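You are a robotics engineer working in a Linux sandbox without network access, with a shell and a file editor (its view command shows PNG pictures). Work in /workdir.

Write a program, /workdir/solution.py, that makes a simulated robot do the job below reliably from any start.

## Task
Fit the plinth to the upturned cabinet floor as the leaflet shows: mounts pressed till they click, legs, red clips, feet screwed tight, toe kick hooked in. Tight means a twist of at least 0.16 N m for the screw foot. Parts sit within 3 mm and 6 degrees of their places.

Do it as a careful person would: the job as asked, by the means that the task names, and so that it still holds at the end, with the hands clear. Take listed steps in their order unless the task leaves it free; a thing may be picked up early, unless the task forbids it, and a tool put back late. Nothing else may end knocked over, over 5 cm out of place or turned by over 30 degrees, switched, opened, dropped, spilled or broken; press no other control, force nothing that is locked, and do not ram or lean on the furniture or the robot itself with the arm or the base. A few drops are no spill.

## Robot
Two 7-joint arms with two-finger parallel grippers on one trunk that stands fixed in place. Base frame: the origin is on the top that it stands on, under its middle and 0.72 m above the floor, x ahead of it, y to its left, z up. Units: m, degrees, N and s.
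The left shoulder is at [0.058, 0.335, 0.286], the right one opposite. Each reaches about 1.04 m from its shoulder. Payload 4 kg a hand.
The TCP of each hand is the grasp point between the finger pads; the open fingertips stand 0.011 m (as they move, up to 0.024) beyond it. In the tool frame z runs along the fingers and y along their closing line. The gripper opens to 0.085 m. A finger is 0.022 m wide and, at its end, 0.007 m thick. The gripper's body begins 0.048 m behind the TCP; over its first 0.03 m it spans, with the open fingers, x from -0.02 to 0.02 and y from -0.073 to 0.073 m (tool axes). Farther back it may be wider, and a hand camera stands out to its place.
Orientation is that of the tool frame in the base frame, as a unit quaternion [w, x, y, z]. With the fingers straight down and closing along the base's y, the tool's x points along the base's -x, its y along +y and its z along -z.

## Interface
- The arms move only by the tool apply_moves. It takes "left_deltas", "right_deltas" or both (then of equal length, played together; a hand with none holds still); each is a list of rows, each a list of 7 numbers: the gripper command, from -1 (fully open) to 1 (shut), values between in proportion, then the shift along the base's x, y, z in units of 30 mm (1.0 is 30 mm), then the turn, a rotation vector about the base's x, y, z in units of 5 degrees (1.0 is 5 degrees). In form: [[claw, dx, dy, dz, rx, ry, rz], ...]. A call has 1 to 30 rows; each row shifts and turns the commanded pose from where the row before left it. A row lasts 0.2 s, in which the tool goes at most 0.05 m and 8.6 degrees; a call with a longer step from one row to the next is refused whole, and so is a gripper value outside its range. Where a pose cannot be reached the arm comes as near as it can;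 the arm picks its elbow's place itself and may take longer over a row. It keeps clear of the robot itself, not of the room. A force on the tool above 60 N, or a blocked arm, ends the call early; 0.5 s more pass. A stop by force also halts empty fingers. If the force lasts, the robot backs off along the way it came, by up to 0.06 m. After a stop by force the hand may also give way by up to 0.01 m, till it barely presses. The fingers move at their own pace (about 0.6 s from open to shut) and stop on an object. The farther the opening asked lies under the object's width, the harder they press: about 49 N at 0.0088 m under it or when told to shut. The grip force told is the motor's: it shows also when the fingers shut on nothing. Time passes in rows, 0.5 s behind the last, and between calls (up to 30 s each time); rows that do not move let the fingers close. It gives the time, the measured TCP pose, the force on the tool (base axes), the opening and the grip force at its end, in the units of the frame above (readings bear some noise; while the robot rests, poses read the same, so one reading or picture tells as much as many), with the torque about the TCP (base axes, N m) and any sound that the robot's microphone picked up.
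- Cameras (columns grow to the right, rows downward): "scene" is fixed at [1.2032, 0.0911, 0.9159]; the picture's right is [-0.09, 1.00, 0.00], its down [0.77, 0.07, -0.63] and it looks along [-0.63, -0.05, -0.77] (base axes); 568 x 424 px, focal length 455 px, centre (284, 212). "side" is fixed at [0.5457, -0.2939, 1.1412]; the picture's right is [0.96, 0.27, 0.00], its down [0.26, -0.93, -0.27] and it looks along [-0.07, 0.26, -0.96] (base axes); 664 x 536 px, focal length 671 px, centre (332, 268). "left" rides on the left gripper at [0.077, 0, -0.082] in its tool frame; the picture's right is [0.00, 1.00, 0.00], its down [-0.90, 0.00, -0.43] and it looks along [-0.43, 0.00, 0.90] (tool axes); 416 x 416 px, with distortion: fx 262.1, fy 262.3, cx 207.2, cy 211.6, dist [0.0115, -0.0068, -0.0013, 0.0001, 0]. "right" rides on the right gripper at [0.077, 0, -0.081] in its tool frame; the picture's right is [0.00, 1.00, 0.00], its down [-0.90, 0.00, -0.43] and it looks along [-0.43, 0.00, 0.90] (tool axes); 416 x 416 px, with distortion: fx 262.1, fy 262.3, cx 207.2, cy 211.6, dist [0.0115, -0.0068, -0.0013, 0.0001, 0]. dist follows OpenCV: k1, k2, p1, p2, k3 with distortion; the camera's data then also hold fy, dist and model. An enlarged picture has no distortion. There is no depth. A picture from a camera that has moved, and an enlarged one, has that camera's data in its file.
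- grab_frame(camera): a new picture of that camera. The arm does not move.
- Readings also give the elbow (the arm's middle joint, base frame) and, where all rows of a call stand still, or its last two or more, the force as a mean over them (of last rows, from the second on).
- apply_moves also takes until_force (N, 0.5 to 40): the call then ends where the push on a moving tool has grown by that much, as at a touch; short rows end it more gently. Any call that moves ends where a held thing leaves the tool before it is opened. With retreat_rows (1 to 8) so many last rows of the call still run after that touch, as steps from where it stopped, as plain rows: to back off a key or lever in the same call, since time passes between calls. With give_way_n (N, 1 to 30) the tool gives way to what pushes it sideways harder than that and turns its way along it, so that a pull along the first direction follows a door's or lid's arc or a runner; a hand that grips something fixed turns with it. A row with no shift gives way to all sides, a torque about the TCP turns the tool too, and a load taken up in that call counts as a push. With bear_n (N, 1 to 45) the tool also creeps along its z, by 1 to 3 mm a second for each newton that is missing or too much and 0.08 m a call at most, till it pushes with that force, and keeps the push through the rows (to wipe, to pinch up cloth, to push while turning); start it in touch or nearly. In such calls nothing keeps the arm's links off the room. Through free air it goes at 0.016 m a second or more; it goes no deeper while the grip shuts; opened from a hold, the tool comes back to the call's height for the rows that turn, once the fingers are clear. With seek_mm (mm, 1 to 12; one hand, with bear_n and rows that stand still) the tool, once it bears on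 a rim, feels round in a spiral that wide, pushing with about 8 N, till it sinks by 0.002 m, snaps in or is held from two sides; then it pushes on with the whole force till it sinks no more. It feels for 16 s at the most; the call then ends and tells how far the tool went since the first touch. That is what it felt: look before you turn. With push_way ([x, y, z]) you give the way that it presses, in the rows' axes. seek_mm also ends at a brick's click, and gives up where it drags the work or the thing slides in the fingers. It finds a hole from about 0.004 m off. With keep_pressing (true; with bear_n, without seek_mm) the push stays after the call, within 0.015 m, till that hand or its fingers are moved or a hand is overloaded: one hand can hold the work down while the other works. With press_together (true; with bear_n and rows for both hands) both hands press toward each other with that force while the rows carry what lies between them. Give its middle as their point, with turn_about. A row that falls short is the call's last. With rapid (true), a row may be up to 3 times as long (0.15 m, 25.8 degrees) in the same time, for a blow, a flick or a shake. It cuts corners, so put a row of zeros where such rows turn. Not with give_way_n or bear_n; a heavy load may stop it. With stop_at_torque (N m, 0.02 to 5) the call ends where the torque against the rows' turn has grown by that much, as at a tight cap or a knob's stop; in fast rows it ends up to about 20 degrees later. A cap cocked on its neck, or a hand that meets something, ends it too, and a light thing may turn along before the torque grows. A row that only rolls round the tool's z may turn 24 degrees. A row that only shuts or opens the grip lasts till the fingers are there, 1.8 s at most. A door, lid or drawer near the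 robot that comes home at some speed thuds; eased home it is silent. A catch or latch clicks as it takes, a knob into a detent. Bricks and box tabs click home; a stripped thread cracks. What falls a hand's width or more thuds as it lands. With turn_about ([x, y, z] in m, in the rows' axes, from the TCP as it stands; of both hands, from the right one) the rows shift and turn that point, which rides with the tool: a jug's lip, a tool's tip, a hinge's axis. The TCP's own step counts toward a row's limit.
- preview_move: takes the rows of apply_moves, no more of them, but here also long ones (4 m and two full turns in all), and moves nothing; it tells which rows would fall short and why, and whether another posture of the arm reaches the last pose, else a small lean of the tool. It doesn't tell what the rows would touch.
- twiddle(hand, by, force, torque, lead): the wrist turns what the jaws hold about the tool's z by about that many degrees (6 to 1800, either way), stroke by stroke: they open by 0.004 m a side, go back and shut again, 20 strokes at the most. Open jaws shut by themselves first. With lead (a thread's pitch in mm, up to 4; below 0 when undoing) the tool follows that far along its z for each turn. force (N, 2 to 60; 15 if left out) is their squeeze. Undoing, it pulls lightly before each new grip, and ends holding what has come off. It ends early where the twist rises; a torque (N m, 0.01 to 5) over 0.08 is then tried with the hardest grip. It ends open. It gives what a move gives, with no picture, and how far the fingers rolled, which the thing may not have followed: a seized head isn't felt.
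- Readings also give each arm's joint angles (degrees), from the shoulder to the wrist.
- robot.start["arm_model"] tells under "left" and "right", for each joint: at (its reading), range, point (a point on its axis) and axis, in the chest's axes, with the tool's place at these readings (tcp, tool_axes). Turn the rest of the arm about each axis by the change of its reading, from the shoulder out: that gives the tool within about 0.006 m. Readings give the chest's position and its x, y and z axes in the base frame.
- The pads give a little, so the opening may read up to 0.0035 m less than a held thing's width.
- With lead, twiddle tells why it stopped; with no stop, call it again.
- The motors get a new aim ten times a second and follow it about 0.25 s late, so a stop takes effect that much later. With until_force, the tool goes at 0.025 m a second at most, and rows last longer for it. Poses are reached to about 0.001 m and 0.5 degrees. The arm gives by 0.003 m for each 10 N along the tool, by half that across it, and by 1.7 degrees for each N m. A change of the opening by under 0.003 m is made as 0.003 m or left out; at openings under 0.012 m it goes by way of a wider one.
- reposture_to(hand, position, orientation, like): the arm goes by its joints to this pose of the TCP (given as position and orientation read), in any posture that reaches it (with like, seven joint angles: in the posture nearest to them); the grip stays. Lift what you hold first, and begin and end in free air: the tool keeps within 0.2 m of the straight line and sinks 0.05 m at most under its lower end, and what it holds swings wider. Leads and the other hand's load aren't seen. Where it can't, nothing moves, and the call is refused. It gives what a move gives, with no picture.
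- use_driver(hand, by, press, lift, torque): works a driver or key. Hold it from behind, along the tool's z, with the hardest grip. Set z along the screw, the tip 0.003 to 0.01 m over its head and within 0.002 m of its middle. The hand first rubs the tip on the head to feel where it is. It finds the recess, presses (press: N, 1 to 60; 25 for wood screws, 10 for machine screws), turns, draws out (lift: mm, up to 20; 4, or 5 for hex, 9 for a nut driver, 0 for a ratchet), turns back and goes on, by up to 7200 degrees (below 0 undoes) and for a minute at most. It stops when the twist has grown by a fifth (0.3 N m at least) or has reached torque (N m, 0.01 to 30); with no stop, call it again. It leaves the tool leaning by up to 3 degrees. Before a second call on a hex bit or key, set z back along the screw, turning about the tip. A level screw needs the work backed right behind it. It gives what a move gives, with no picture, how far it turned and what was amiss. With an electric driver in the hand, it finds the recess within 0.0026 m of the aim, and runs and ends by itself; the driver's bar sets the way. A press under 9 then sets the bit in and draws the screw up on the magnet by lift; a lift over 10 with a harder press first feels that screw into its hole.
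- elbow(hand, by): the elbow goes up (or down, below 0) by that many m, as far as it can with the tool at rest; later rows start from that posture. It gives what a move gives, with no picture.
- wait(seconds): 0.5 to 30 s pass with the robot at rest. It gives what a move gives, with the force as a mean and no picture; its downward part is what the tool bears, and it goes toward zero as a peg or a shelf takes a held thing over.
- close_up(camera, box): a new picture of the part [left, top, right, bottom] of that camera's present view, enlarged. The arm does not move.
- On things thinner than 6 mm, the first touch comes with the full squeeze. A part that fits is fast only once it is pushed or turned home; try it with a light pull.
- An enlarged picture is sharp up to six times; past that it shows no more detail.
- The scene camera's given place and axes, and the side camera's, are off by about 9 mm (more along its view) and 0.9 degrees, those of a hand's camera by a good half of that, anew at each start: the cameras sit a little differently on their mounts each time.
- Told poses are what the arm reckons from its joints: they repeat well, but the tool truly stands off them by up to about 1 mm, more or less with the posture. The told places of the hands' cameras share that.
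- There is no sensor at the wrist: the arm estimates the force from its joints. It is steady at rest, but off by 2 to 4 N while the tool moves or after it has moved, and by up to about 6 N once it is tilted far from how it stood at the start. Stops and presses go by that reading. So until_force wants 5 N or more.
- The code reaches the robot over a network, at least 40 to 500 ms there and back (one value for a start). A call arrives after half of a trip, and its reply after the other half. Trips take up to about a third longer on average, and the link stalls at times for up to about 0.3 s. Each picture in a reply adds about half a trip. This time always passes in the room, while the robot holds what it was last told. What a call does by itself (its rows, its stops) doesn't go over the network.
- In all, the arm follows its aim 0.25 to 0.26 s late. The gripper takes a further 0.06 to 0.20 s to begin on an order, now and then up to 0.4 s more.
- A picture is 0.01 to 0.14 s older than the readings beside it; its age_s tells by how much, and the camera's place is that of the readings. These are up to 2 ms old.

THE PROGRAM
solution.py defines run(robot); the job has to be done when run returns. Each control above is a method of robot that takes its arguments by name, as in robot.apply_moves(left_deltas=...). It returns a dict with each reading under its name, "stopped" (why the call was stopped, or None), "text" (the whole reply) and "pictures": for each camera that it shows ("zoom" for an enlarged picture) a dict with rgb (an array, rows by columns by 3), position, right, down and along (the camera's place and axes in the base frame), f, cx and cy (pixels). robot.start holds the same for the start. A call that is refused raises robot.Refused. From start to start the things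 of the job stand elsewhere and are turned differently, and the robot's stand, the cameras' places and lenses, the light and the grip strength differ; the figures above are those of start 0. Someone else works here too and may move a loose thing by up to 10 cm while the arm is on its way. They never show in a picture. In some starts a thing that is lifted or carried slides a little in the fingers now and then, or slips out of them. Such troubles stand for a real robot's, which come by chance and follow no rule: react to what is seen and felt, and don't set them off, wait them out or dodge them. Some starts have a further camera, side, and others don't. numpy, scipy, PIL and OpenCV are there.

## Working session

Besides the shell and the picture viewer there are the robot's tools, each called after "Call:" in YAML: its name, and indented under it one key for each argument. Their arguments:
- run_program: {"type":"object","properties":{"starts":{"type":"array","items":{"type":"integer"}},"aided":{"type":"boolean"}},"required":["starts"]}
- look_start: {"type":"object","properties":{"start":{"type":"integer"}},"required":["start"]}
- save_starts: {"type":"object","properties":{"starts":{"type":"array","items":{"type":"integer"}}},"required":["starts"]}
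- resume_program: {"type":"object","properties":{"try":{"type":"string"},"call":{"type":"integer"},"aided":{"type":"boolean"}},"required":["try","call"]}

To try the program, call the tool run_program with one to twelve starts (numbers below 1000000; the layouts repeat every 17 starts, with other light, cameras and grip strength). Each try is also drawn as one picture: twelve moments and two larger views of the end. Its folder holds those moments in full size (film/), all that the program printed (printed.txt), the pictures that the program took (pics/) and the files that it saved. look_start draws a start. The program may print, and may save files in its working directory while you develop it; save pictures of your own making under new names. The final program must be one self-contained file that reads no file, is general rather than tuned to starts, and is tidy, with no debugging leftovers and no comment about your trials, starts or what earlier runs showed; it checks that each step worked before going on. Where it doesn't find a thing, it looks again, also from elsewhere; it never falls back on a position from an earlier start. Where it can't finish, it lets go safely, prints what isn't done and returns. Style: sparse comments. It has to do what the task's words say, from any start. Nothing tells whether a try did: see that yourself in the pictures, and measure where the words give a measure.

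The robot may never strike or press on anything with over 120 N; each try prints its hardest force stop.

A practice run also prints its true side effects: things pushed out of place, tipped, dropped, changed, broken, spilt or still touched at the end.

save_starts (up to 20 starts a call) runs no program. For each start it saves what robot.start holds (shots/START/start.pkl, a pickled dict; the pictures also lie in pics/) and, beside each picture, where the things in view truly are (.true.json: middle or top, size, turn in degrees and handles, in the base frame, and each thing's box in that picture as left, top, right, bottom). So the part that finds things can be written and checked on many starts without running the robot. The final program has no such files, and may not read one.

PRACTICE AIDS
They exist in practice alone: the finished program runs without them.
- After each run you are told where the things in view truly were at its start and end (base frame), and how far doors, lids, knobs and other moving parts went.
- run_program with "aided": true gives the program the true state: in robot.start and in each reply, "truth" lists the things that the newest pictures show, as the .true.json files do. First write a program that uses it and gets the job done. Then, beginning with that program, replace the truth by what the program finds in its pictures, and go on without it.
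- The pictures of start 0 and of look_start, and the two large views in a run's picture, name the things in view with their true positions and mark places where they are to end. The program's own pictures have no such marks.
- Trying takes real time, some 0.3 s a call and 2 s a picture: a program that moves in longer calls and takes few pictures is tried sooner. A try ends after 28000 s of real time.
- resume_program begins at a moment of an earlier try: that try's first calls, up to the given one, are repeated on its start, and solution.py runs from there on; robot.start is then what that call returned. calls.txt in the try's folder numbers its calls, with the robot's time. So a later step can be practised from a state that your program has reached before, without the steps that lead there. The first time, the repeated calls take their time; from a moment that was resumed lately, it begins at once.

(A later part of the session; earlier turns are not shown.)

```bash
cd /workdir; cat src/d_chain.py src/e_models.py src/f_parts.py
```

```text
# ---------------------------------------------------------------- kinematics

UPPER, FORE, HAND = 0.4208, 0.3143, 0.3095
LIMITS = np.array([175, 126, 175, 145, 175, 117, 175])
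DOWN = np.diag([-1.0, 1, -1])


def about(axis, degrees):
    """Turns about y (1) or z (2), for arrays of angles."""
    c, s = np.cos(np.radians(degrees)), np.sin(np.radians(degrees))
    i, j = (axis + 1) % 3, (axis + 2) % 3
    R = np.zeros(np.shape(degrees) + (3, 3))
    R[..., axis, axis], R[..., i, i], R[..., j, j], R[..., j, i], R[..., i, j] = 1, c, c, s, -s
    return R


def seen_in(R, v):
    return np.einsum("...ji,...j->...i", R, v)


class Chain:
    """A seven-joint arm whose joints turn about z, y, z, y, z, y, z when it points straight up."""

    def __init__(self, shoulder):
        self.shoulder = np.asarray(shoulder, float)
        self.out = np.sign(shoulder[1])
        self.signs = np.array([-1, 1, 1, 1, 1, 1, 1] if self.out > 0 else [1, 1, -1, 1, -1, 1, -1])

    def forward(self, q):
        """Elbow, wrist and tool pose."""
        q = np.moveaxis(np.asarray(q, float), -1, 0)
        R = about(2, q[0]) @ about(1, q[1])
        elbow = self.shoulder + R @ (0, 0.0118 * self.out, UPPER)
        R = R @ about(2, q[2]) @ about(1, q[3])
        wrist = elbow + R @ (0, -0.013 * self.out, FORE)
        R = R @ about(2, q[4]) @ about(1, q[5]) @ about(2, q[6] + 180)
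        return elbow, wrist, pose(wrist + HAND * R[..., 2], R)

    def backward(self, T, swivel, lean=1, flip=1):
        """Joint angles for tool poses and elbow swivels; NaN where out of reach."""
        goal = T[..., :3, 3] - HAND * T[..., :3, 2] - self.shoulder
        swivel = np.radians(swivel)[..., None]
        error = 0.0
        for _ in range(3):
            v = goal - error
            d = np.linalg.norm(v, axis=-1, keepdims=True)
            u, up = v / d, unit(Z - v * v[..., 2:] / d ** 2)
            along = (UPPER ** 2 - FORE ** 2 + d ** 2) / (2 * d)
            aside = np.sqrt(np.where(abs(along) < UPPER, UPPER ** 2 - along ** 2, np.nan))
            e = along * u + aside * (np.cos(swivel) * up + np.sin(swivel) * np.cross(up, u))
            q0, q1 = heading(e * np.asarray(lean)[..., None]), lean * angle(e, Z)
            R = about(2, q0) @ about(1, q1)
            fore = seen_in(R, v - e)
            q2, q3 = heading(fore), angle(fore, Z)
            R4 = R @ about(2, q2) @ about(1, q3)
            error = self.out * (0.0118 * R[..., 1] - 0.013 * R4[..., 1])
        W = np.swapaxes(R4, -1, -2) @ T[..., :3, :3]
        side = np.asarray(flip)[..., None]
        return np.stack([q0, q1, q2, q3, heading(W[..., 2] * side), flip * angle(W[..., 2], Z),
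                         heading(W[..., 2, :2] * (1, -1) * side)], -1)

    def postures(self, T):
        """Many postures for each tool pose, and the strain of each (inf if impossible)."""
        swivel, lean, flip = np.array(list(itertools.product(range(-75, 76, 15), (1, -1), (1, -1)))).T
        q = self.backward(T[..., None, :, :], swivel, lean, flip)
        return q, self.strain(q) + (swivel / 45) ** 2 + 0.3 * (lean < 0) + 0.5 * (flip < 0)

    @staticmethod
    def strain(q):
        room = LIMITS - abs(q)
        room[..., 3] = np.minimum(room[..., 3], q[..., 3] - 10)
        cost = (np.maximum(1 - room / 25, 0) ** 2).sum(-1) * 3 + np.maximum(1 - abs(q[..., 5]) / 25, 0)
        return np.where(room.min(-1) > 3, cost, np.inf)
# ---------------------------------------------------------------- solids (given in mm)

def slab(x0, x1, y0, y1, z0, z1):
    return np.array([x0 + x1, y0 + y1, z0 + z1, abs(x1 - x0), abs(y1 - y0), abs(z1 - z0), 0, 0]) / 2 * MM


def rod(r, z0, z1, x=0, y=0):
    return np.array([x, y, (z0 + z1) / 2, 0, 0, (z1 - z0) / 2, r, 0]) * MM


def extent(solids):
    return solids[:, 3:6] + solids[:, 6:7] * (1, 1, 0) + solids[:, 7:]


def distance(solids, points):
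    """Signed distance to solids: rows of middle, half size, radius in plan and radius all round."""
    x, y, z = (abs(points[..., k] - solids[:, k].reshape((-1,) + (1,) * (points.ndim - 1))).T - solids[:, k + 3]
               for k in range(3))

    def corner(a, b):
        return np.sqrt(np.maximum(a, 0) ** 2 + np.maximum(b, 0) ** 2) + np.minimum(np.maximum(a, b), 0)

    return (corner(corner(x, y) - solids[:, 6], z) - solids[:, 7]).T.min(0)


def balls(solids, largest=0.02):
    """Spheres that fill the solids and stand out of them a little."""
    found = []
    for middle, half in zip(solids[:, :3], extent(solids)):
        r = np.clip(half.min(), 0.00325, largest)
        spans = [np.linspace(-h + 0.6 * r, h - 0.6 * r, int(np.ceil((h - 0.6 * r) / r * 1.25)) + 1)
                 if h > 1.05 * r else [0.0] for h in half]
        found += [(*(middle + p), r) for p in itertools.product(*spans)]
    return np.array(found)


def carried(T, spheres):
    centres = place(T, spheres[:, :3])
    return np.concatenate([centres, np.broadcast_to(spheres[:, 3:], centres.shape[:-1] + (1,))], -1)


def outline(solids):
    """The shape of the solids, for what they hide."""
    rings = [[circle(r, z + s * hz, x, y) if r else rect(hx, hy, z + s * hz, x, y) for s in (-1, 1)]
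             for x, y, z, hx, hy, hz, r, _ in solids / MM]
    return Shape(rings, spacing=100)


class Body:
    def __init__(self, solids, T=np.eye(4), shape=None):
        self.solids, self.T, self.shape = np.array(solids), T, shape
        self.low = (self.solids[:, :3] - extent(self.solids)).min(0)
        self.high = (self.solids[:, :3] + extent(self.solids)).max(0)


def clearance(bodies, spheres, most=0.03):
    """The least gap between each set of spheres and the bodies or the bench top."""
    flat = np.ascontiguousarray(spheres.reshape(-1, 4).T)
    centres, radii = flat[:3], flat[3]
    gaps = np.minimum(centres[2] - radii, most)
    low, high = (centres - radii).min(1), (centres + radii).max(1)
    for body in bodies:
        middle = place(body.T, (body.low + body.high) / 2)
        reach = abs(body.T[:3, :3]) @ (body.high - body.low) / 2 + most
        if (middle + reach > low).all() and (middle - reach < high).all():
            near = np.flatnonzero(abs(centres[2] - middle[2]) - radii < reach[2])
            for k in (0, 1):
                near = near[abs(centres[k, near] - middle[k]) - radii[near] < reach[k]]
            local = (centres[:, near].T - body.T[:3, 3]) @ body.T[:3, :3]
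            gaps[near] = np.minimum(gaps[near], distance(body.solids, local) - radii[near])
    return gaps.reshape(spheres.shape[:-1]).min(-1)


# ---------------------------------------------------------------- the gripper

FULL_OPEN = 0.085


def fingertip(width):
    """How far the fingertips stand beyond the TCP."""
    return np.sqrt(0.05715 ** 2 - (width / 2 - 0.005) ** 2) - 0.0325


class Hand:
    """The gripper at an opening of so many whole millimetres."""

    def __init__(self, opening):
        h, t = opening / 2, fingertip(opening * MM) / MM
        fingers = [slab(-x, x, s * y0, s * y1, z0, z1) for s in (1, -1) for x, y0, y1, z0, z1 in (
            (11, h, h + 6.5, t - 42.5, t), (8, h + 6.5, h + 13, t - 42, t - 8),
            (18, h + 4, h + 30, t - 64, t - 44), (14, 36, max(61, h + 28), -100, t - 60))]
        self.front = np.array(fingers + [slab(-20, 20, -42, 42, -90, -51)])
        self.solids = np.vstack([self.front, slab(-36, 36, -36, 36, -150, -92), slab(-54, -31, -14, 14, -120, -78),
                                 slab(40, 96, -15, 15, -122, -80), slab(0, 76, -45, 45, -195, -150)])
        self.balls = balls(self.solids)
        self.balls[:, 3] += 0.004 * (self.balls[:, 2] < -0.07)

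    def shape(self):
        return outline(self.front)


@functools.cache
def hand_at(opening):
    return Hand(opening)


def hand(width):
    return hand_at(int(np.clip(round(width / MM), 0, 85)))


# ---------------------------------------------------------------- the jig, from the middle of the floor

FLOOR_TOP = 0.032
CORNERS = np.array([(x, y, 0) for y in (-45, 65) for x in (-115, 115)]) * MM
HOLES = np.array([corner + (x, 0, FLOOR_TOP) for corner in CORNERS for x in (-0.016, 0.016)])
JIG = np.array([slab(-160, 160, -105, 105, 14, 32), slab(-440, 440, -140, 190, 0, 14),
                slab(-390, -210, -112.5, 37.5, 14, 28), slab(185, 415, 85, 135, 14, 29),
                slab(-110, 110, -117, 117, 14, 26), slab(-172, 172, -63, 63, 14, 26)]
               + [slab(x - 9, x + 9, y - 6, y + 6, 14, 42) for x in (-60, 60) for y in (144, 168)])
JIG_SHAPE = outline(JIG)
BENCH = np.array([(-640, -185), (640, 620)]) * MM
NEXT_TABLE = np.array([slab(653, 1400, -450, 470, 0, 182), slab(695, 1400, -450, 470, 182, 290)])
# ---------------------------------------------------------------- the parts, each upright about its own middle

class Kind:
    """What a kind of part looks like, what room it takes and where it can be gripped."""

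    def __init__(self, name, colour, folds, shape, solids, sites, twins=(), rests=None, bare=None):
        self.name, self.colour, self.shape, self.sites, self.twins = name, colour, shape, sites, twins
        self.solids = np.array(solids)
        self.balls = balls(self.solids, max(0.008, shape.radius / 12))
        self.turns = pose(R=turn(Z, np.arange(folds) * 360 / folds))
        self.round = folds > 4
        self.grain = max(0.003, shape.radius / 16)
        self.signs = np.where(bare(*shape.skin[0].T / MM), -1, 1) if bare else np.ones(len(shape.skin[0]))
        if rests is None:
            k = np.arange(200)
            ups = turn(Z, 137.508 * k) @ turn(Y, np.degrees(np.arccos(1 - k / 99.5)))
            self.attitudes = (ups[:, None] @ turn(Z, np.arange(0, 360 / folds, 15))).reshape(-1, 3, 3)
        else:
            self.attitudes = (turn(Z, np.arange(0, 360, 4))[:, None] @ turn(X, rests)).reshape(-1, 3, 3)

    def grasps(self):
        """Tool poses in the part's frame, the widths they hold and the cost of a small contact."""
        found = []
        for middle, axis, width in self.sites:
            width, tip = width * MM, fingertip(width * MM)
            pads = np.array(list(itertools.product(
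                (-width / 2, width / 2), np.arange(-10, 11, 2) * MM, tip - np.arange(3, 36, 2) * MM)))[:, [1, 0, 2]]
            for pitch, depth in itertools.product(range(0, 360, 15), range(-6, 25, 3)):
                R = turn(axis, pitch) @ np.column_stack([np.cross(Z, axis), axis, -Z])
                T = pose(np.multiply(middle, MM) + R[:, 2] * (depth * MM - tip), R)
                area = 4 * (distance(self.solids, place(T, pads)) < 0.8 * MM).reshape(2, -1).sum(1).min()
                skin = place(inv(T), self.shape.skin[0])
                if area > 30 and distance(hand(width + 0.004).front, skin).min() > 1.6 * MM and all(
                        distance(hand(width + 0.012).front, skin + back * Z).min() > 0.002 for back in (0, 0.012, 0.03)):
                    found.append((T, width, 200 / area))
        return tuple(np.array(column) for column in zip(*found))

    def nearest(self, T, like):
        """The same pose, given by the one of its equal turns that is most like another."""
        if self.round:
            return pose(T[:3, 3], align(like[:3, 2], T[:3, 2]) @ like[:3, :3])
        return max(T @ self.turns, key=lambda option: np.sum(option[:3, :3] * like[:3, :3]))

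    def apart(self, a, b):
        """Distance and angle between two poses."""
        a = self.nearest(a, b)
        return np.linalg.norm(a[:3, 3] - b[:3, 3]), np.linalg.norm(rotvec(a[:3, :3] @ b[:3, :3].T))


def tube(outer, inner, mouth, y=0):
    return [rect(h, h, z, y=y) for h, z in (
        (outer, -8), (outer, 8), (mouth, 8), (inner, 8 - mouth + inner), (inner, -8), (outer, -8))]


def walls(outer, inner, z0, z1):
    return ([slab(s * inner, s * outer, -outer, outer, z0, z1) for s in (1, -1)]
            + [slab(-outer, outer, s * inner, s * outer, z0, z1) for s in (1, -1)])


NUDGES = [pose((x * MM, y * MM, 0), turn(Z, a)) for x, y, a in (
    (5, 0, 0), (-5, 0, 0), (0, 4, 1.5), (0, 4, -1.5), (0, -4, 1.5), (0, -4, -1.5), (0, 8, 0), (0, -8, 0))]
PINS = np.array([(x, 18.25, -22.3) for x in (-115, 115)]) * MM
MOUNT = Kind("mount", "black", 2, Shape(
    [block(-27.83, 27.83, -21.8, 21.8, -5.3, -1.4),
     [rect(h, h, z) for h, z in ((18, -1.4), (18, 18), (14.85, 18), (13.35, 16.5), (13.35, -1))]]
    + [[circle(1.6, -18, x), circle(3.8, -12, x), circle(3.8, -5.3, x)] for x in (-16, 16)]),
    [slab(-28, 28, -22, 22, -6, -1), *walls(18, 13.35, -1, 18), rod(3.5, -18, -6, -16), rod(3.5, -18, -6, 16)],
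    [((0, 0, 12.5), X, 36), ((0, 0, 12.5), Y, 36), ((0, 0, -3.5), X, 56), ((0, 0, -3.5), Y, 44)])
LEG = Kind("leg", "grey", 4, Shape(
    [[rect(h, h, z) for h, z in ((11.55, -41.5), (13, -38.5), (13, 25.5), (11.55, 28.5))],
     [circle(r, z, n=16) for r, z in ((5.5, 28.5), (5.5, 38.8), (5.1, 41.5))]]),
    [slab(-13, 13, -13, 13, -41.5, 28.5), rod(5.5, 28.5, 41.5)],
    [((0, 0, z), Y, 26) for z in (-22, -6, 8, 18)], [[pose((0, 0, z), turn(X, 180)) for z in (0, -0.013)]])
CLIP = Kind("clip", "red", 1, Shape(
    [tube(18, 13.35, 14.85), tube(8, 3.55, 5.6, -31), block(-6, 6, -23, -18, -8, 8)], 2,
    lambda x, y, z: (abs(x) < 5.9) & (abs(y + 20.5) < 2.6)),
    [*walls(18, 13.35, -8, 8), slab(-8, 8, -39, -23, -8, 8), slab(-6, 6, -23, -18, -8, 8)],
    [site for s in (1, -1) for site in (((0, 0, 0), s * X, 36), ((0, -10.5, 0), s * Y, 57))], [[pose(R=turn(Y, 180))]])
FOOT = Kind("foot", "black", 24, Shape(
    [[circle(r, z, n=24) for r, z in ((6.3, 0), (6.3, -14), (13.1, -14), (13.1, 4), (21.3, 4), (21.3, 14))]]),
    [rod(13.1, -14, 4), rod(21.3, 4, 14)], [((0, 0, 9), Y, 42.6), ((0, 0, -9), Y, 26.2)])
KICK = Kind("toe kick", "green", 1, Shape(
    [block(-160, 160, -4.25, 4.25, -49, 49)] + [solid for x, y, z in PINS / MM for solid in (
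        block(x - 9, x + 9, 4.25, 6.25, -7, 18.5), block(x - 6, x + 6, 6.25, 21.75, -8, -5),
        [circle(r, h, x, y, 8) for r, h in ((1.8, z), (3, z + 3), (3, -8))])], 5),
    [slab(-160, 160, -4.25, 4.25, -49, 49)] + [slab(x - 6, x + 6, 4, 22, -22, -5) for x in PINS[:, 0] / MM],
    [((0, 0, z), s * Y, 8.5) for z in (37, -37) for s in (1, -1)],
    [NUDGES, NUDGES[:6], [pose(R=turn(axis, 180)) for axis in (X, Y, Z)]],
    (0, 90, 180, 270), lambda x, y, z: abs(abs(y) - 4.25) > 0.01)
LEAFLET = Kind("leaflet", "white", 1, Shape([block(-210, 210, 0, 2, -148.5, 148.5)], 10),
               [slab(-212, 212, -2, 50, -150, 150)], [], [NUDGES], (-30,))


class Part(Body):
    def __init__(self, kind, T):
        super().__init__(kind.solids, T, kind.shape)
        self.kind = kind
        self.seated = False
```

```bash
cd /workdir; cat src/g_arm.py src/h_floor.py
```

```text
# ---------------------------------------------------------------- cameras and arms

def camera_pose(picture):
    axes = np.column_stack([picture[k] for k in ("right", "down", "along")])
    return pose(picture["position"], Rotation.from_matrix(axes).as_matrix())


class Camera:
    """A fixed camera, or one that rides on an arm; mount is its pose as measured."""

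    def __init__(self, rig, name, arm=None):
        picture = rig.robot.start["pictures"][name]
        self.rig, self.name, self.arm = rig, name, arm
        self.told = inv(arm.T) @ camera_pose(picture) if arm else camera_pose(picture)
        self.mount = self.told
        self.f, self.centre = picture["f"], np.array([picture["cx"], picture["cy"]])
        self.size = np.array(picture["rgb"].shape[1::-1])

    def enlarge(self, low, high):
        box = [int(v) for v in (*low, *high)]
        return self.rig.call("close_up", camera=self.name, box=box)["pictures"]["zoom"]

    def view(self, picture):
        tool = np.eye(4)
        if self.arm:
            tool = pose(self.arm.T[:3, 3], camera_pose(picture)[:3, :3] @ self.told[:3, :3].T)
        view = View(picture, self, tool)
        view.hands = [(hand(arm.width).shape, arm.T) for arm in self.rig.arms]
        view.links = np.vstack([spheres for arm in self.rig.arms for spheres in arm.links(arm.q)[:2]])
        return view

    def close_up(self, points):
        """A picture enlarged to just hold the points."""
        q = place(inv((self.arm.T if self.arm else np.eye(4)) @ self.mount), points)
        pixels = self.f * q[:, :2] / np.maximum(q[:, 2:], 0.02) + self.centre
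        low, high = np.clip(pixels.min(0), 0, self.size), np.clip(pixels.max(0), 0, self.size)
        side = int(np.clip(1.1 * (high - low).max() + 16, 80, self.size.min()))
        low = np.clip((low + high - side) // 2, 0, self.size - side)
        return self.view(self.enlarge(low, low + side))

    def panorama(self, tiles=2):
        """The whole view, put together from enlarged tiles."""
        size, span = self.size * tiles, self.size // tiles + 4
        whole = {"f": self.f * tiles, "cx": self.centre[0] * tiles, "cy": self.centre[1] * tiles}
        rgb = np.zeros((size[1], size[0], 3), np.uint8)
        for cell in itertools.product(range(tiles), repeat=2):
            low = np.array(cell) * (self.size - span) // (tiles - 1)
            tile = self.enlarge(low, low + span)
            s = whole["f"] / tile["f"]
            warp = np.array([[s, 0, whole["cx"] - 0.5 - s * (tile["cx"] - 0.5)],
                             [0, s, whole["cy"] - 0.5 - s * (tile["cy"] - 0.5)]])
            (u0, v0), (u1, v1) = np.array(cell) * self.size, (np.array(cell) + 1) * self.size
            rgb[v0:v1, u0:u1] = cv2.warpAffine(tile["rgb"], warp, tuple(size), flags=cv2.INTER_CUBIC,
                                               borderMode=cv2.BORDER_REPLICATE)[v0:v1, u0:u1]
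        return self.view({**tile, **whole, "rgb": rgb})


class Arm(Chain):
    LEVERS = np.radians([0.8, 0.8, 0.6, 0.6, 0.35, 0.35, 0.17])

    def __init__(self, rig, side):
        start = rig.robot.start
        points = start["arm_model"][side]["point"]
        super().__init__(np.add(start["chest position"], (*points[0][:2], points[1][2])))
        self.rig, self.side = rig, side
        self.load = self.grip = self.held = None
        self.read(start)
        self.claw, self.aim = -1.0, self.T
        self.camera = Camera(rig, side, self)
        column = np.array([rod(50, 0, 335, *self.shoulder[:2] / MM)])
        self.column = Body(column, shape=outline(column))

    def read(self, reply):
        if f"{self.side}_position" in reply:
            w, x, y, z = reply[f"{self.side}_orientation"]
            self.T = pose(reply[f"{self.side}_position"], Rotation.from_quat([x, y, z, w]).as_matrix())
            self.q = self.signs * reply[f"{self.side}_joint angles"]
            self.width = reply[f"{self.side}_grip_width"]
            self.force = np.array(reply[f"{self.side}_wrist_force"])
            if self.load:
                self.load.T = self.T @ self.grip

    @property
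    def holding(self):
        return self.load is not None and abs(self.width - self.held) < 0.004 + 0.1 * self.held

    @property
    def other(self):
        return next(arm for arm in self.rig.arms if arm is not self)

    # ---- where the arm has room

    def links(self, q):
        """Spheres along the upper arm, those beyond it up to the gripper, and the tool pose."""
        elbow, wrist, T = self.forward(q)

        def along(a, b, shares, r):
            centres = a[..., None, :] + np.array(shares)[:, None] * (b - a)[..., None, :]
            return np.concatenate([centres, np.full(centres.shape[:-1] + (1,), r)], -1)

        upper = along(self.shoulder + 0 * elbow, elbow, np.linspace(0.2, 1, 8), 0.062)
        lower = np.concatenate([along(elbow, wrist, np.linspace(0.15, 1, 7), 0.056),
                                along(wrist, T[..., :3, 3], (0.13, 0.26, 0.39, 0.5), 0.052)], -2)
        return upper, lower, T

    def bodies(self, q=None):
        """This arm as an obstacle."""
        upper, lower, T = self.links(self.q if q is None else q)
        spheres = np.vstack([upper, lower])
        return [Body(np.column_stack([spheres[:, :3], np.zeros((len(spheres), 4)), spheres[:, 3] + 0.01])),
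                Body(hand(self.width).solids, T)] + ([Body(self.load.solids, T @ self.grip)] if self.load else [])

    def link_room(self, q, bodies):
        upper, lower, T = self.links(q)
        fist = carried(T, np.array([(0, 0, -0.08, 0.07), (0.07, 0, -0.1, 0.03), (0.05, 0, -0.17, 0.045)]))
        far = np.concatenate([lower[..., 4:, :], fist], -2)
        fold = np.linalg.norm(far[..., None, :3] - upper[..., None, :5, :3], axis=-1) - far[..., 3:] - 0.062
        return np.minimum.reduce([clearance(bodies, np.concatenate([upper, lower], -2)) - 0.005,
                                  clearance([self.column], lower) - 0.005, fold.min((-1, -2))])

    def room(self, q, bodies):
        """The least gap of the arm, as it is gripping now, in each posture."""
        spheres = hand(self.width).balls
        if self.load:
            spheres = np.vstack([spheres, carried(self.grip, self.load.kind.balls)])
        return np.minimum(self.link_room(q, bodies),
                          clearance(bodies + [self.column], carried(self.forward(q)[2], spheres)))

    def posture(self, poses, bodies, near=None):
        """Cost and joint angles of the best posture that goes through these tool poses in a row."""
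        q, strain = self.postures(np.asarray(poses))
        cost = strain.max(0) + np.where((abs(np.diff(q, axis=0)) < 45).all((0, 2)), 0, np.inf)
        if near is not None:
            cost = cost + np.nan_to_num(abs(q[0] - near).max(-1)) / 150
        some = np.flatnonzero(np.isfinite(cost))
        if not len(some):
            return np.inf, None
        cost = cost[some] + cramp(self.link_room(q[:, some], bodies).min(0), 0.025)
        return cost.min(), q[0, some[cost.argmin()]] if np.isfinite(cost.min()) else None

    def passable(self, a, b, bodies):
        """Whether the straight way between two postures is clear, high enough and, with a load, over the bench."""
        steps = int(np.linalg.norm((b - a) * self.LEVERS) / 0.012) + 3
        q = np.linspace(a, b, steps)
        gaps = self.room(q, bodies)
        T = self.forward(q)[2]
        tips = place(T, self.grip[:3, 3][None] if self.load else np.zeros((1, 3)))[:, 0]
        away = np.linalg.norm(tips - tips[[0, -1], None], axis=-1)
        needed = np.minimum((gaps[[0, -1], None] + 0.25 * away).min(0), 0.02) - 0.002
        lowest = np.minimum((tips[[0, -1], 2, None] + 0.25 * away).min(0), 0.13) - 0.012
        if self.load:
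            inland = place(inv(self.rig.jig), tips)[:, 1] - BENCH[0, 1]
            gaps[inland < min(inland[0], inland[-1], 0.11) - 0.02] = -1
        return bool((gaps >= needed).all() and (tips[:, 2] >= lowest).all())

    def nearest(self, T, q):
        """The posture for a tool pose that is most like another; that one if there is none."""
        options, strain = self.postures(T)
        cost = strain + np.nan_to_num(abs(options - q).max(-1)) / 10
        return options[cost.argmin()] if np.isfinite(cost.min()) else q

    def route(self, goal, bodies):
        """Postures to go through on the way to the goal, or None."""
        if self.passable(self.q, goal, bodies):
            return [goal]
        random = np.random.default_rng(self.rig.calls)
        nodes = [self.q, goal]
        line = np.linspace(self.q, goal, 4)
        tools = self.forward(line)[2]
        for q, T, p in zip(line, tools, np.linspace(tools[0, :3, 3], tools[-1, :3, 3], 4)):
            nodes += [self.nearest(pose(p + rise * Z, T[:3, :3]), q) for rise in (0.04, 0.1, 0.2)]
        for q, T in zip(line[[0, -1]], tools[[0, -1]]):
            for p in np.linspace(T[:3, 3], self.shoulder * (1, 0.3, 1) + 0.4 * X, 4)[1:]:
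                q = self.nearest(pose(p, T[:3, :3]), q)
                nodes.append(q)
        known = {(0, 1): False}
        for extra in (0, 60, 150):
            fresh = self.q + random.uniform(0, 1, (extra, 1)) * (goal - self.q) + random.normal(0, 1, (extra, 7)) * (
                20, 20, 20, 20, 20, 20, 45) - (0, 15, 0, 0, 0, 0, 0)
            nodes += list(fresh[np.isfinite(self.strain(fresh))]) if extra else []
            gaps = self.room(np.array(nodes), bodies)
            times = abs(np.array(nodes)[:, None] - nodes).max(-1) / 20 + 1.5
            times += 4 * np.maximum(self.forward(np.array(nodes))[2][:, 2, 3] - 0.2, 0)
            queue, done = [(times[0, 1], 0.0, [0])], set()
            while queue:
                _, spent, way = heapq.heappop(queue)
                edge = tuple(way[-2:])
                if way[-1] in done:
                    continue
                if len(way) > 1 and edge not in known:
                    known[edge] = self.passable(nodes[edge[0]], nodes[edge[1]], bodies)
                if len(way) > 1 and not known[edge]:
                    continue
                if way[-1] == 1:
                    return [nodes[k] for k in way[1:]]
                done.add(way[-1])
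                for k in range(1, len(nodes)):
                    if k not in done and (k == 1 or gaps[k] > 0.012):
                        cost = spent + times[way[-1], k]
                        heapq.heappush(queue, (cost + times[k, 1] * (k != 1), cost, way + [k]))
        return None

    # ---- moving

    def rows(self, rows, end, **options):
        """Plays rows that take the commanded pose to the end; tells why they stopped early, if they did."""
        rows = [[self.claw, *map(float, row)] for row in rows]
        reply = self.rig.call("apply_moves", **{f"{self.side}_deltas": rows}, **options)
        self.aim = self.T if reply["stopped"] else end
        return self.checked(reply)["stopped"]

    def checked(self, reply):
        if self.load and not self.holding:
            raise Trouble(f"the {self.load.kind.name} slipped out of the {self.side} hand")
        return reply

    def slide(self, T, pace=0.04, **options):
        """A straight move, by so much a row."""
        shift, spin = T[:3, 3] - self.aim[:3, 3], rotvec(T[:3, :3] @ self.aim[:3, :3].T)
        count = int(np.clip(np.ceil(max(np.linalg.norm(shift) / pace, np.linalg.norm(spin) / 6)), 1, 30))
        return self.rows([np.r_[shift / 0.03, spin / 5] / count] * count, T, **options)

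    def settle(self):
        """Comes to rest in free air, and takes note if the tool stands off its aim."""
        self.checked(self.rig.call("wait", seconds=0.5))
        if np.linalg.norm(self.T[:3, 3] - self.aim[:3, 3]) > 0.7 * MM or np.linalg.norm(
                rotvec(self.T[:3, :3] @ self.aim[:3, :3].T)) > 0.3:
            self.aim = self.T

    def jaws(self, width):
        self.claw = float(np.clip(1 - 2 * width / FULL_OPEN, -1, 1))
        self.rows([np.zeros(6)], self.aim)

    def swing(self, goal):
        """Goes straight by the joints, in pieces along which the tool strays little."""
        way = self.forward(np.linspace(self.q, goal, 15))[2]
        p = way[:, :3, 3]
        stray = np.linalg.norm(p - np.linspace(p[0], p[-1], 15), axis=1).max()
        if stray > 0.16 or p[:, 2].min() < min(p[0, 2], p[-1, 2]) - 0.035:
            self.swing((self.q + goal) / 2)
            return self.swing(goal)
        x, y, z, w = Rotation.from_matrix(way[-1, :3, :3]).as_quat().tolist()
        reply = self.rig.call("reposture_to", hand=self.side, position=p[-1].tolist(), orientation=[w, x, y, z],
                              like=(goal * self.signs).tolist())
        self.aim = self.T if reply["stopped"] else way[-1]
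        if self.checked(reply)["stopped"]:
            raise Trouble(f"the {self.side} arm was stopped on its way: {reply['stopped']}")

    def go(self, goal):
        way = self.route(goal, self.rig.obstacles(self) + self.other.bodies())
        if way is None:
            raise Trouble(f"no clear way for the {self.side} arm")
        for q in way:
            self.swing(q)
        self.settle()

    def park(self):
        """Out to its own side, clear of the work and of the other arm."""
        home = pose(self.shoulder + (0.32, 0.24 * self.out, 0.13), turn(Z, 180 + 35 * self.out) @ DOWN)
        if np.linalg.norm(self.T[:3, 3] - home[:3, 3]) > 0.02:
            options = [(*self.posture([home @ pose(R=turn(Z, a))], self.rig.obstacles(self), self.q), a)
                       for a in range(-120, 121, 30)]
            self.go(min(options, key=lambda option: option[0] + abs(option[2]) / 200)[1])


def cramp(gap, wanted):
    """The cost of a gap that is smaller than wanted."""
    return np.where(gap > 0, 3 * np.maximum(1 - gap / wanted, 0) ** 2, np.inf)


def ranked(bounds, weigh, most=None):
    """Options from the cheapest up; weigh(k) gives (cost, plan), and the cost is never under bounds[k]."""
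    waiting = []
    for k in np.argsort(bounds, kind="stable")[:np.isfinite(bounds).sum()][:most]:
        while waiting and waiting[0][0] <= bounds[k] + 0.1:
            yield heapq.heappop(waiting)[::2]
        cost, plan = weigh(k)
        if np.isfinite(cost):
            heapq.heappush(waiting, (cost, k, plan))
    yield from (option[::2] for option in sorted(waiting))


def least(*options):
    return min(options, key=lambda option: option[0])


def cheapest(bounds, weigh, most=None):
    return next(ranked(bounds, weigh, most), (np.inf, None))


class Rig:
    """The robot and what is known of the things round it."""

    def __init__(self, robot):
        self.robot = robot
        self.calls = 0
        self.heard = []
        self.arms = [Arm(self, side) for side in ("left", "right")]
        self.fixed = [Camera(self, name) for name in ("scene", "side") if name in robot.start["pictures"]]
        mast = np.array([rod(48, 0, 70), rod(32, 70, 90), slab(-102, 69, -26, 26, 84, 112), rod(22, 110, 1200)])
        self.mast = Body(mast + (0, 0, 0, 0, 0, 0, 0, 0.004), shape=outline(mast))
        self.behind = [Body([slab(-600, 0, -22, 22, 110, 1200)]), Body([slab(-900, -350, -1500, 1500, 0, 1500)])]
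        self.fixtures = [Body([slab(150, 1500, -1000, 1000, 0, 200)])]
        self.jig = None
        self.parts = []
        self.failures = []

    def call(self, name, **arguments):
        try:
            reply = getattr(self.robot, name)(**arguments)
        except self.robot.Refused as refusal:
            raise Trouble(f"{name} was refused: {refusal}") from None
        finally:
            self.calls += 1
        for arm in self.arms:
            arm.read(reply)
        if reply.get("heard"):
            self.heard.append(str(reply["heard"]))
        return reply

    def obstacles(self, arm=None, but=()):
        spared = (*but, *(one.load for one in self.arms))
        columns = [one.column for one in self.arms if one is not arm]
        return self.fixtures + [self.mast] + self.behind + columns + [part for part in self.parts if part not in spared]

    def shunned(self, arm, tools):
        """A cost for tool poses that are like those in which this arm has failed."""
        cost = np.zeros(len(tools))
        for one, T in self.failures:
            alike = np.sum(tools[:, :3, :3] * T[:3, :3], (1, 2)) > 1 + 2 * np.cos(np.radians(25))
            cost += 2.0 * (one is arm) * (alike & (np.linalg.norm(tools[:, :3, 3] - T[:3, 3], axis=1) < 0.02))
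        return cost

    def known(self, but=()):
        """The things that may hide a part."""
        bodies = self.fixtures + [self.mast] + [arm.column for arm in self.arms] + self.parts
        return [body for body in bodies if body.shape and body not in but]

    def viewpoint(self, arm, spots, distance, earlier):
        """The cost and posture for seeing the spots well, and otherwise than the earlier views."""
        middle = spots.mean(0)
        ways = np.array([turn(Z, a) @ turn(Y, b) @ Z for b in (12, 27, 42, 57) for a in range(0, 360, 30)])
        busy = arm.other.bodies() if arm.other.load else []
        eyes = middle + distance * ways
        lines = np.linspace(spots, eyes[:, None], 12, axis=2)[:, :, 1:]
        blockers = [(body.shape, body.T) for body in self.known() if not isinstance(body, Part) or body.kind is KICK]
        hidden = np.mean([hidden_from(eye, spots, blockers) for eye in eyes] | (
            clearance(busy[:2], np.pad(lines, [(0, 0)] * 3 + [(0, 1)])) < 0), 1)
        for view in earlier:
            hidden += np.maximum(1 - angle(ways, view.eye - middle) / 45, 0) ** 2
        aimed = np.array([pose(middle + distance * way, align(Z, way) @ turn(Z, roll) @ DOWN @ turn(X, -9))
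                          for way in ways for roll in range(0, 360, 30)])
        tools = aimed @ inv(arm.camera.mount)
        bounds = 12 * np.repeat(hidden, 12) + (angle(tools[:, :3, 2], -Z) / 40) ** 2
        for view in earlier:
            if view.camera is arm.camera:
                bounds += np.maximum(1 - angle(tools[:, :3, 0], view.tool[:3, 0]) / 90, 0) ** 2 * 3
        bodies = self.obstacles(arm) + busy

        def weigh(k):
            cost, q = arm.posture([tools[k]], bodies, arm.q)
            return cost + bounds[k] + (0 if q is None else cramp(arm.room(q, bodies) - 0.01, 0.02)), q

        return cheapest(bounds + arm.postures(tools)[1].min(-1), weigh, 400)

    def look(self, spots, distance, earlier=(), arms=None, tiles=2):
        """A new view of the spots by whichever hand's camera gets there best."""
        options = [(*self.viewpoint(arm, spots, distance, earlier), arm) for arm in arms or self.arms if not arm.load]
        cost, q, arm = least(*options)
        if not np.isfinite(cost):
            raise Trouble("no place to look from")
        if not arm.other.load:
            arm.other.park()
        arm.go(q)
        if arm.claw > -1:
            arm.jaws(FULL_OPEN)
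        return arm.camera.panorama(tiles) if tiles > 1 else arm.camera.close_up(spots)
# ---------------------------------------------------------------- the floor, and the cameras measured by it

def grid(xs, ys, z=0.0):
    x, y = np.meshgrid(xs, ys)
    return np.stack([x, y, np.full(x.shape, z)], -1)


def dark_spots(view, middle, reach):
    """Round dark spots of a hole's size in the plane of the floor."""
    steps = np.arange(-reach, reach, MM)
    plane = grid(middle[0] + steps, middle[1] + steps, FLOOR_TOP)
    pixels = view.project(plane)
    grey = view.sample(pixels).mean(2)
    ground = cv2.medianBlur(grey.astype(np.uint8), 21) + 1.0
    dark = 1 - grey / ground
    inside = ((pixels > 4) & (pixels < view.size - 5)).all(-1)
    count, _, stats, centres = cv2.connectedComponentsWithStats(((dark > 0.33) & inside).astype(np.uint8))
    spots = []
    for (_, _, w, h, area), centre in zip(stats[1:], centres[1:]):
        u, v = centre.round().astype(int)
        if 25 < area < 95 and max(w, h) < 14 and area > 0.55 * w * h and 9 < min(u, v) and max(u, v) < len(steps) - 10:
            patch = np.s_[v - 9:v + 10, u - 9:u + 10]
            radius = np.linalg.norm(plane[patch] - plane[v, u], axis=-1)
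            if inside[patch].all() and dark[patch][radius > 0.008].max() < 0.25:
                weight = np.clip(dark[patch] / dark[patch].max() - 0.25, 0, 0.4) * (radius < 0.008)
                spots.append(np.tensordot(weight, plane[patch], 2) / weight.sum())
    return np.reshape(spots, (-1, 3))


def match_holes(spots, near=None, slack=0.0):
    """The floor's pose that puts most holes on spots, and the pairs (hole, spot)."""
    best = (0, None, [])
    spans = np.linalg.norm(spots[:, None] - spots, axis=-1)
    for a, b in itertools.combinations(range(len(HOLES)), 2):
        span = np.linalg.norm(HOLES[b] - HOLES[a])
        for i, j in np.argwhere(abs(spans - span) < 0.002 + 0.07 * span):
            R = turn(Z, heading(spots[j] - spots[i]) - heading(HOLES[b] - HOLES[a]))
            T = pose((spots[i] + spots[j] - R @ (HOLES[a] + HOLES[b])) / 2, R)
            if near is not None and (angle(R[:, 0], near[:3, 0]) > 5
                                     or np.linalg.norm(T[:3, 3] - near[:3, 3]) > slack):
                continue
            holes = spots[i] + (HOLES - HOLES[a]) @ R.T * spans[i, j] / span
            misses = np.linalg.norm(holes[:, None] - spots, axis=-1)
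            merit = np.maximum(1 - (misses.min(1) / 0.008) ** 2, 0).sum()
            if merit > best[0]:
                best = merit, T, [(k, misses[k].argmin()) for k in np.flatnonzero(misses.min(1) < 0.007)]
    return best[1:]


def find_floor(view):
    """The jig's pose, or None; the holes lie nearer to the floor's back edge than to its front."""
    T, pairs = match_holes(dark_spots(view, (0.55, 0), 0.55))
    if len(pairs) < 6:
        return None

    def colours(T, ys):
        points = place(T, grid(np.r_[-150:-115:5, 120:155:5] * MM, np.multiply(ys, MM), FLOOR_TOP).reshape(-1, 3))
        return np.log(view.sample(view.project(points)) + 5)

    middle = np.median(colours(T, (-10, 10, 30)), 0)
    options = T, T @ pose((0, 0.02, 0), turn(Z, 180))
    return min(options, key=lambda T: np.linalg.norm(colours(T, (-98, -94, -90)) - middle, axis=1).mean())


def calibrate(views, jig):
    """Fits the jig's pose and the cameras' mounts to the holes; gives the pose and each view's count."""
    return adjust(views, adjust(views, jig, 0.09, 6)[0], 0.015, 3)


def adjust(views, jig, slack, fewest):
    cameras = list(dict.fromkeys(view.camera for view in views))
    sightings = []
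    for view in views:
        spots = dark_spots(view, jig[:3, 3], 0.17 + slack)
        pairs = match_holes(spots, jig, slack)[1] if len(spots) else []
        holes, found = np.array(pairs if len(pairs) >= fewest else np.zeros((0, 2)), int).T
        sightings.append((HOLES[holes], (view.project(spots[found]) - view.centre) / view.f))

    def unpack(x):
        mounts = [camera.told @ pose(v[:3] * MM, Rotation.from_rotvec(v[3:], degrees=True).as_matrix())
                  for camera, v in zip(cameras, x[3:].reshape(-1, 6))]
        return jig @ pose((*x[:2] * MM, 0), turn(Z, x[2])), dict(zip(cameras, mounts))

    def misses(x):
        T, mounts = unpack(x)
        found = [0.3 * (x[3:].reshape(-1, 6) / (5, 5, 5, 0.6, 0.6, 0.6)).ravel()]
        for view, (holes, rays) in zip(views, sightings):
            q = place(inv(view.tool @ mounts[view.camera]) @ T, holes)
            found.append((q[:, :2] - rays * q[:, 2:]).ravel() / MM * (1 if view.camera.arm else 0.6))
        return np.concatenate(found)

    x = least_squares(misses, np.zeros(3 + 6 * len(cameras))).x
    T, mounts = unpack(least_squares(misses, x, loss="soft_l1", f_scale=0.5).x)
    for camera in cameras:
        camera.mount = mounts[camera]
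    for view in views:
        view.T = view.tool @ view.camera.mount
    return T, [len(holes) for holes, _ in sightings]
```

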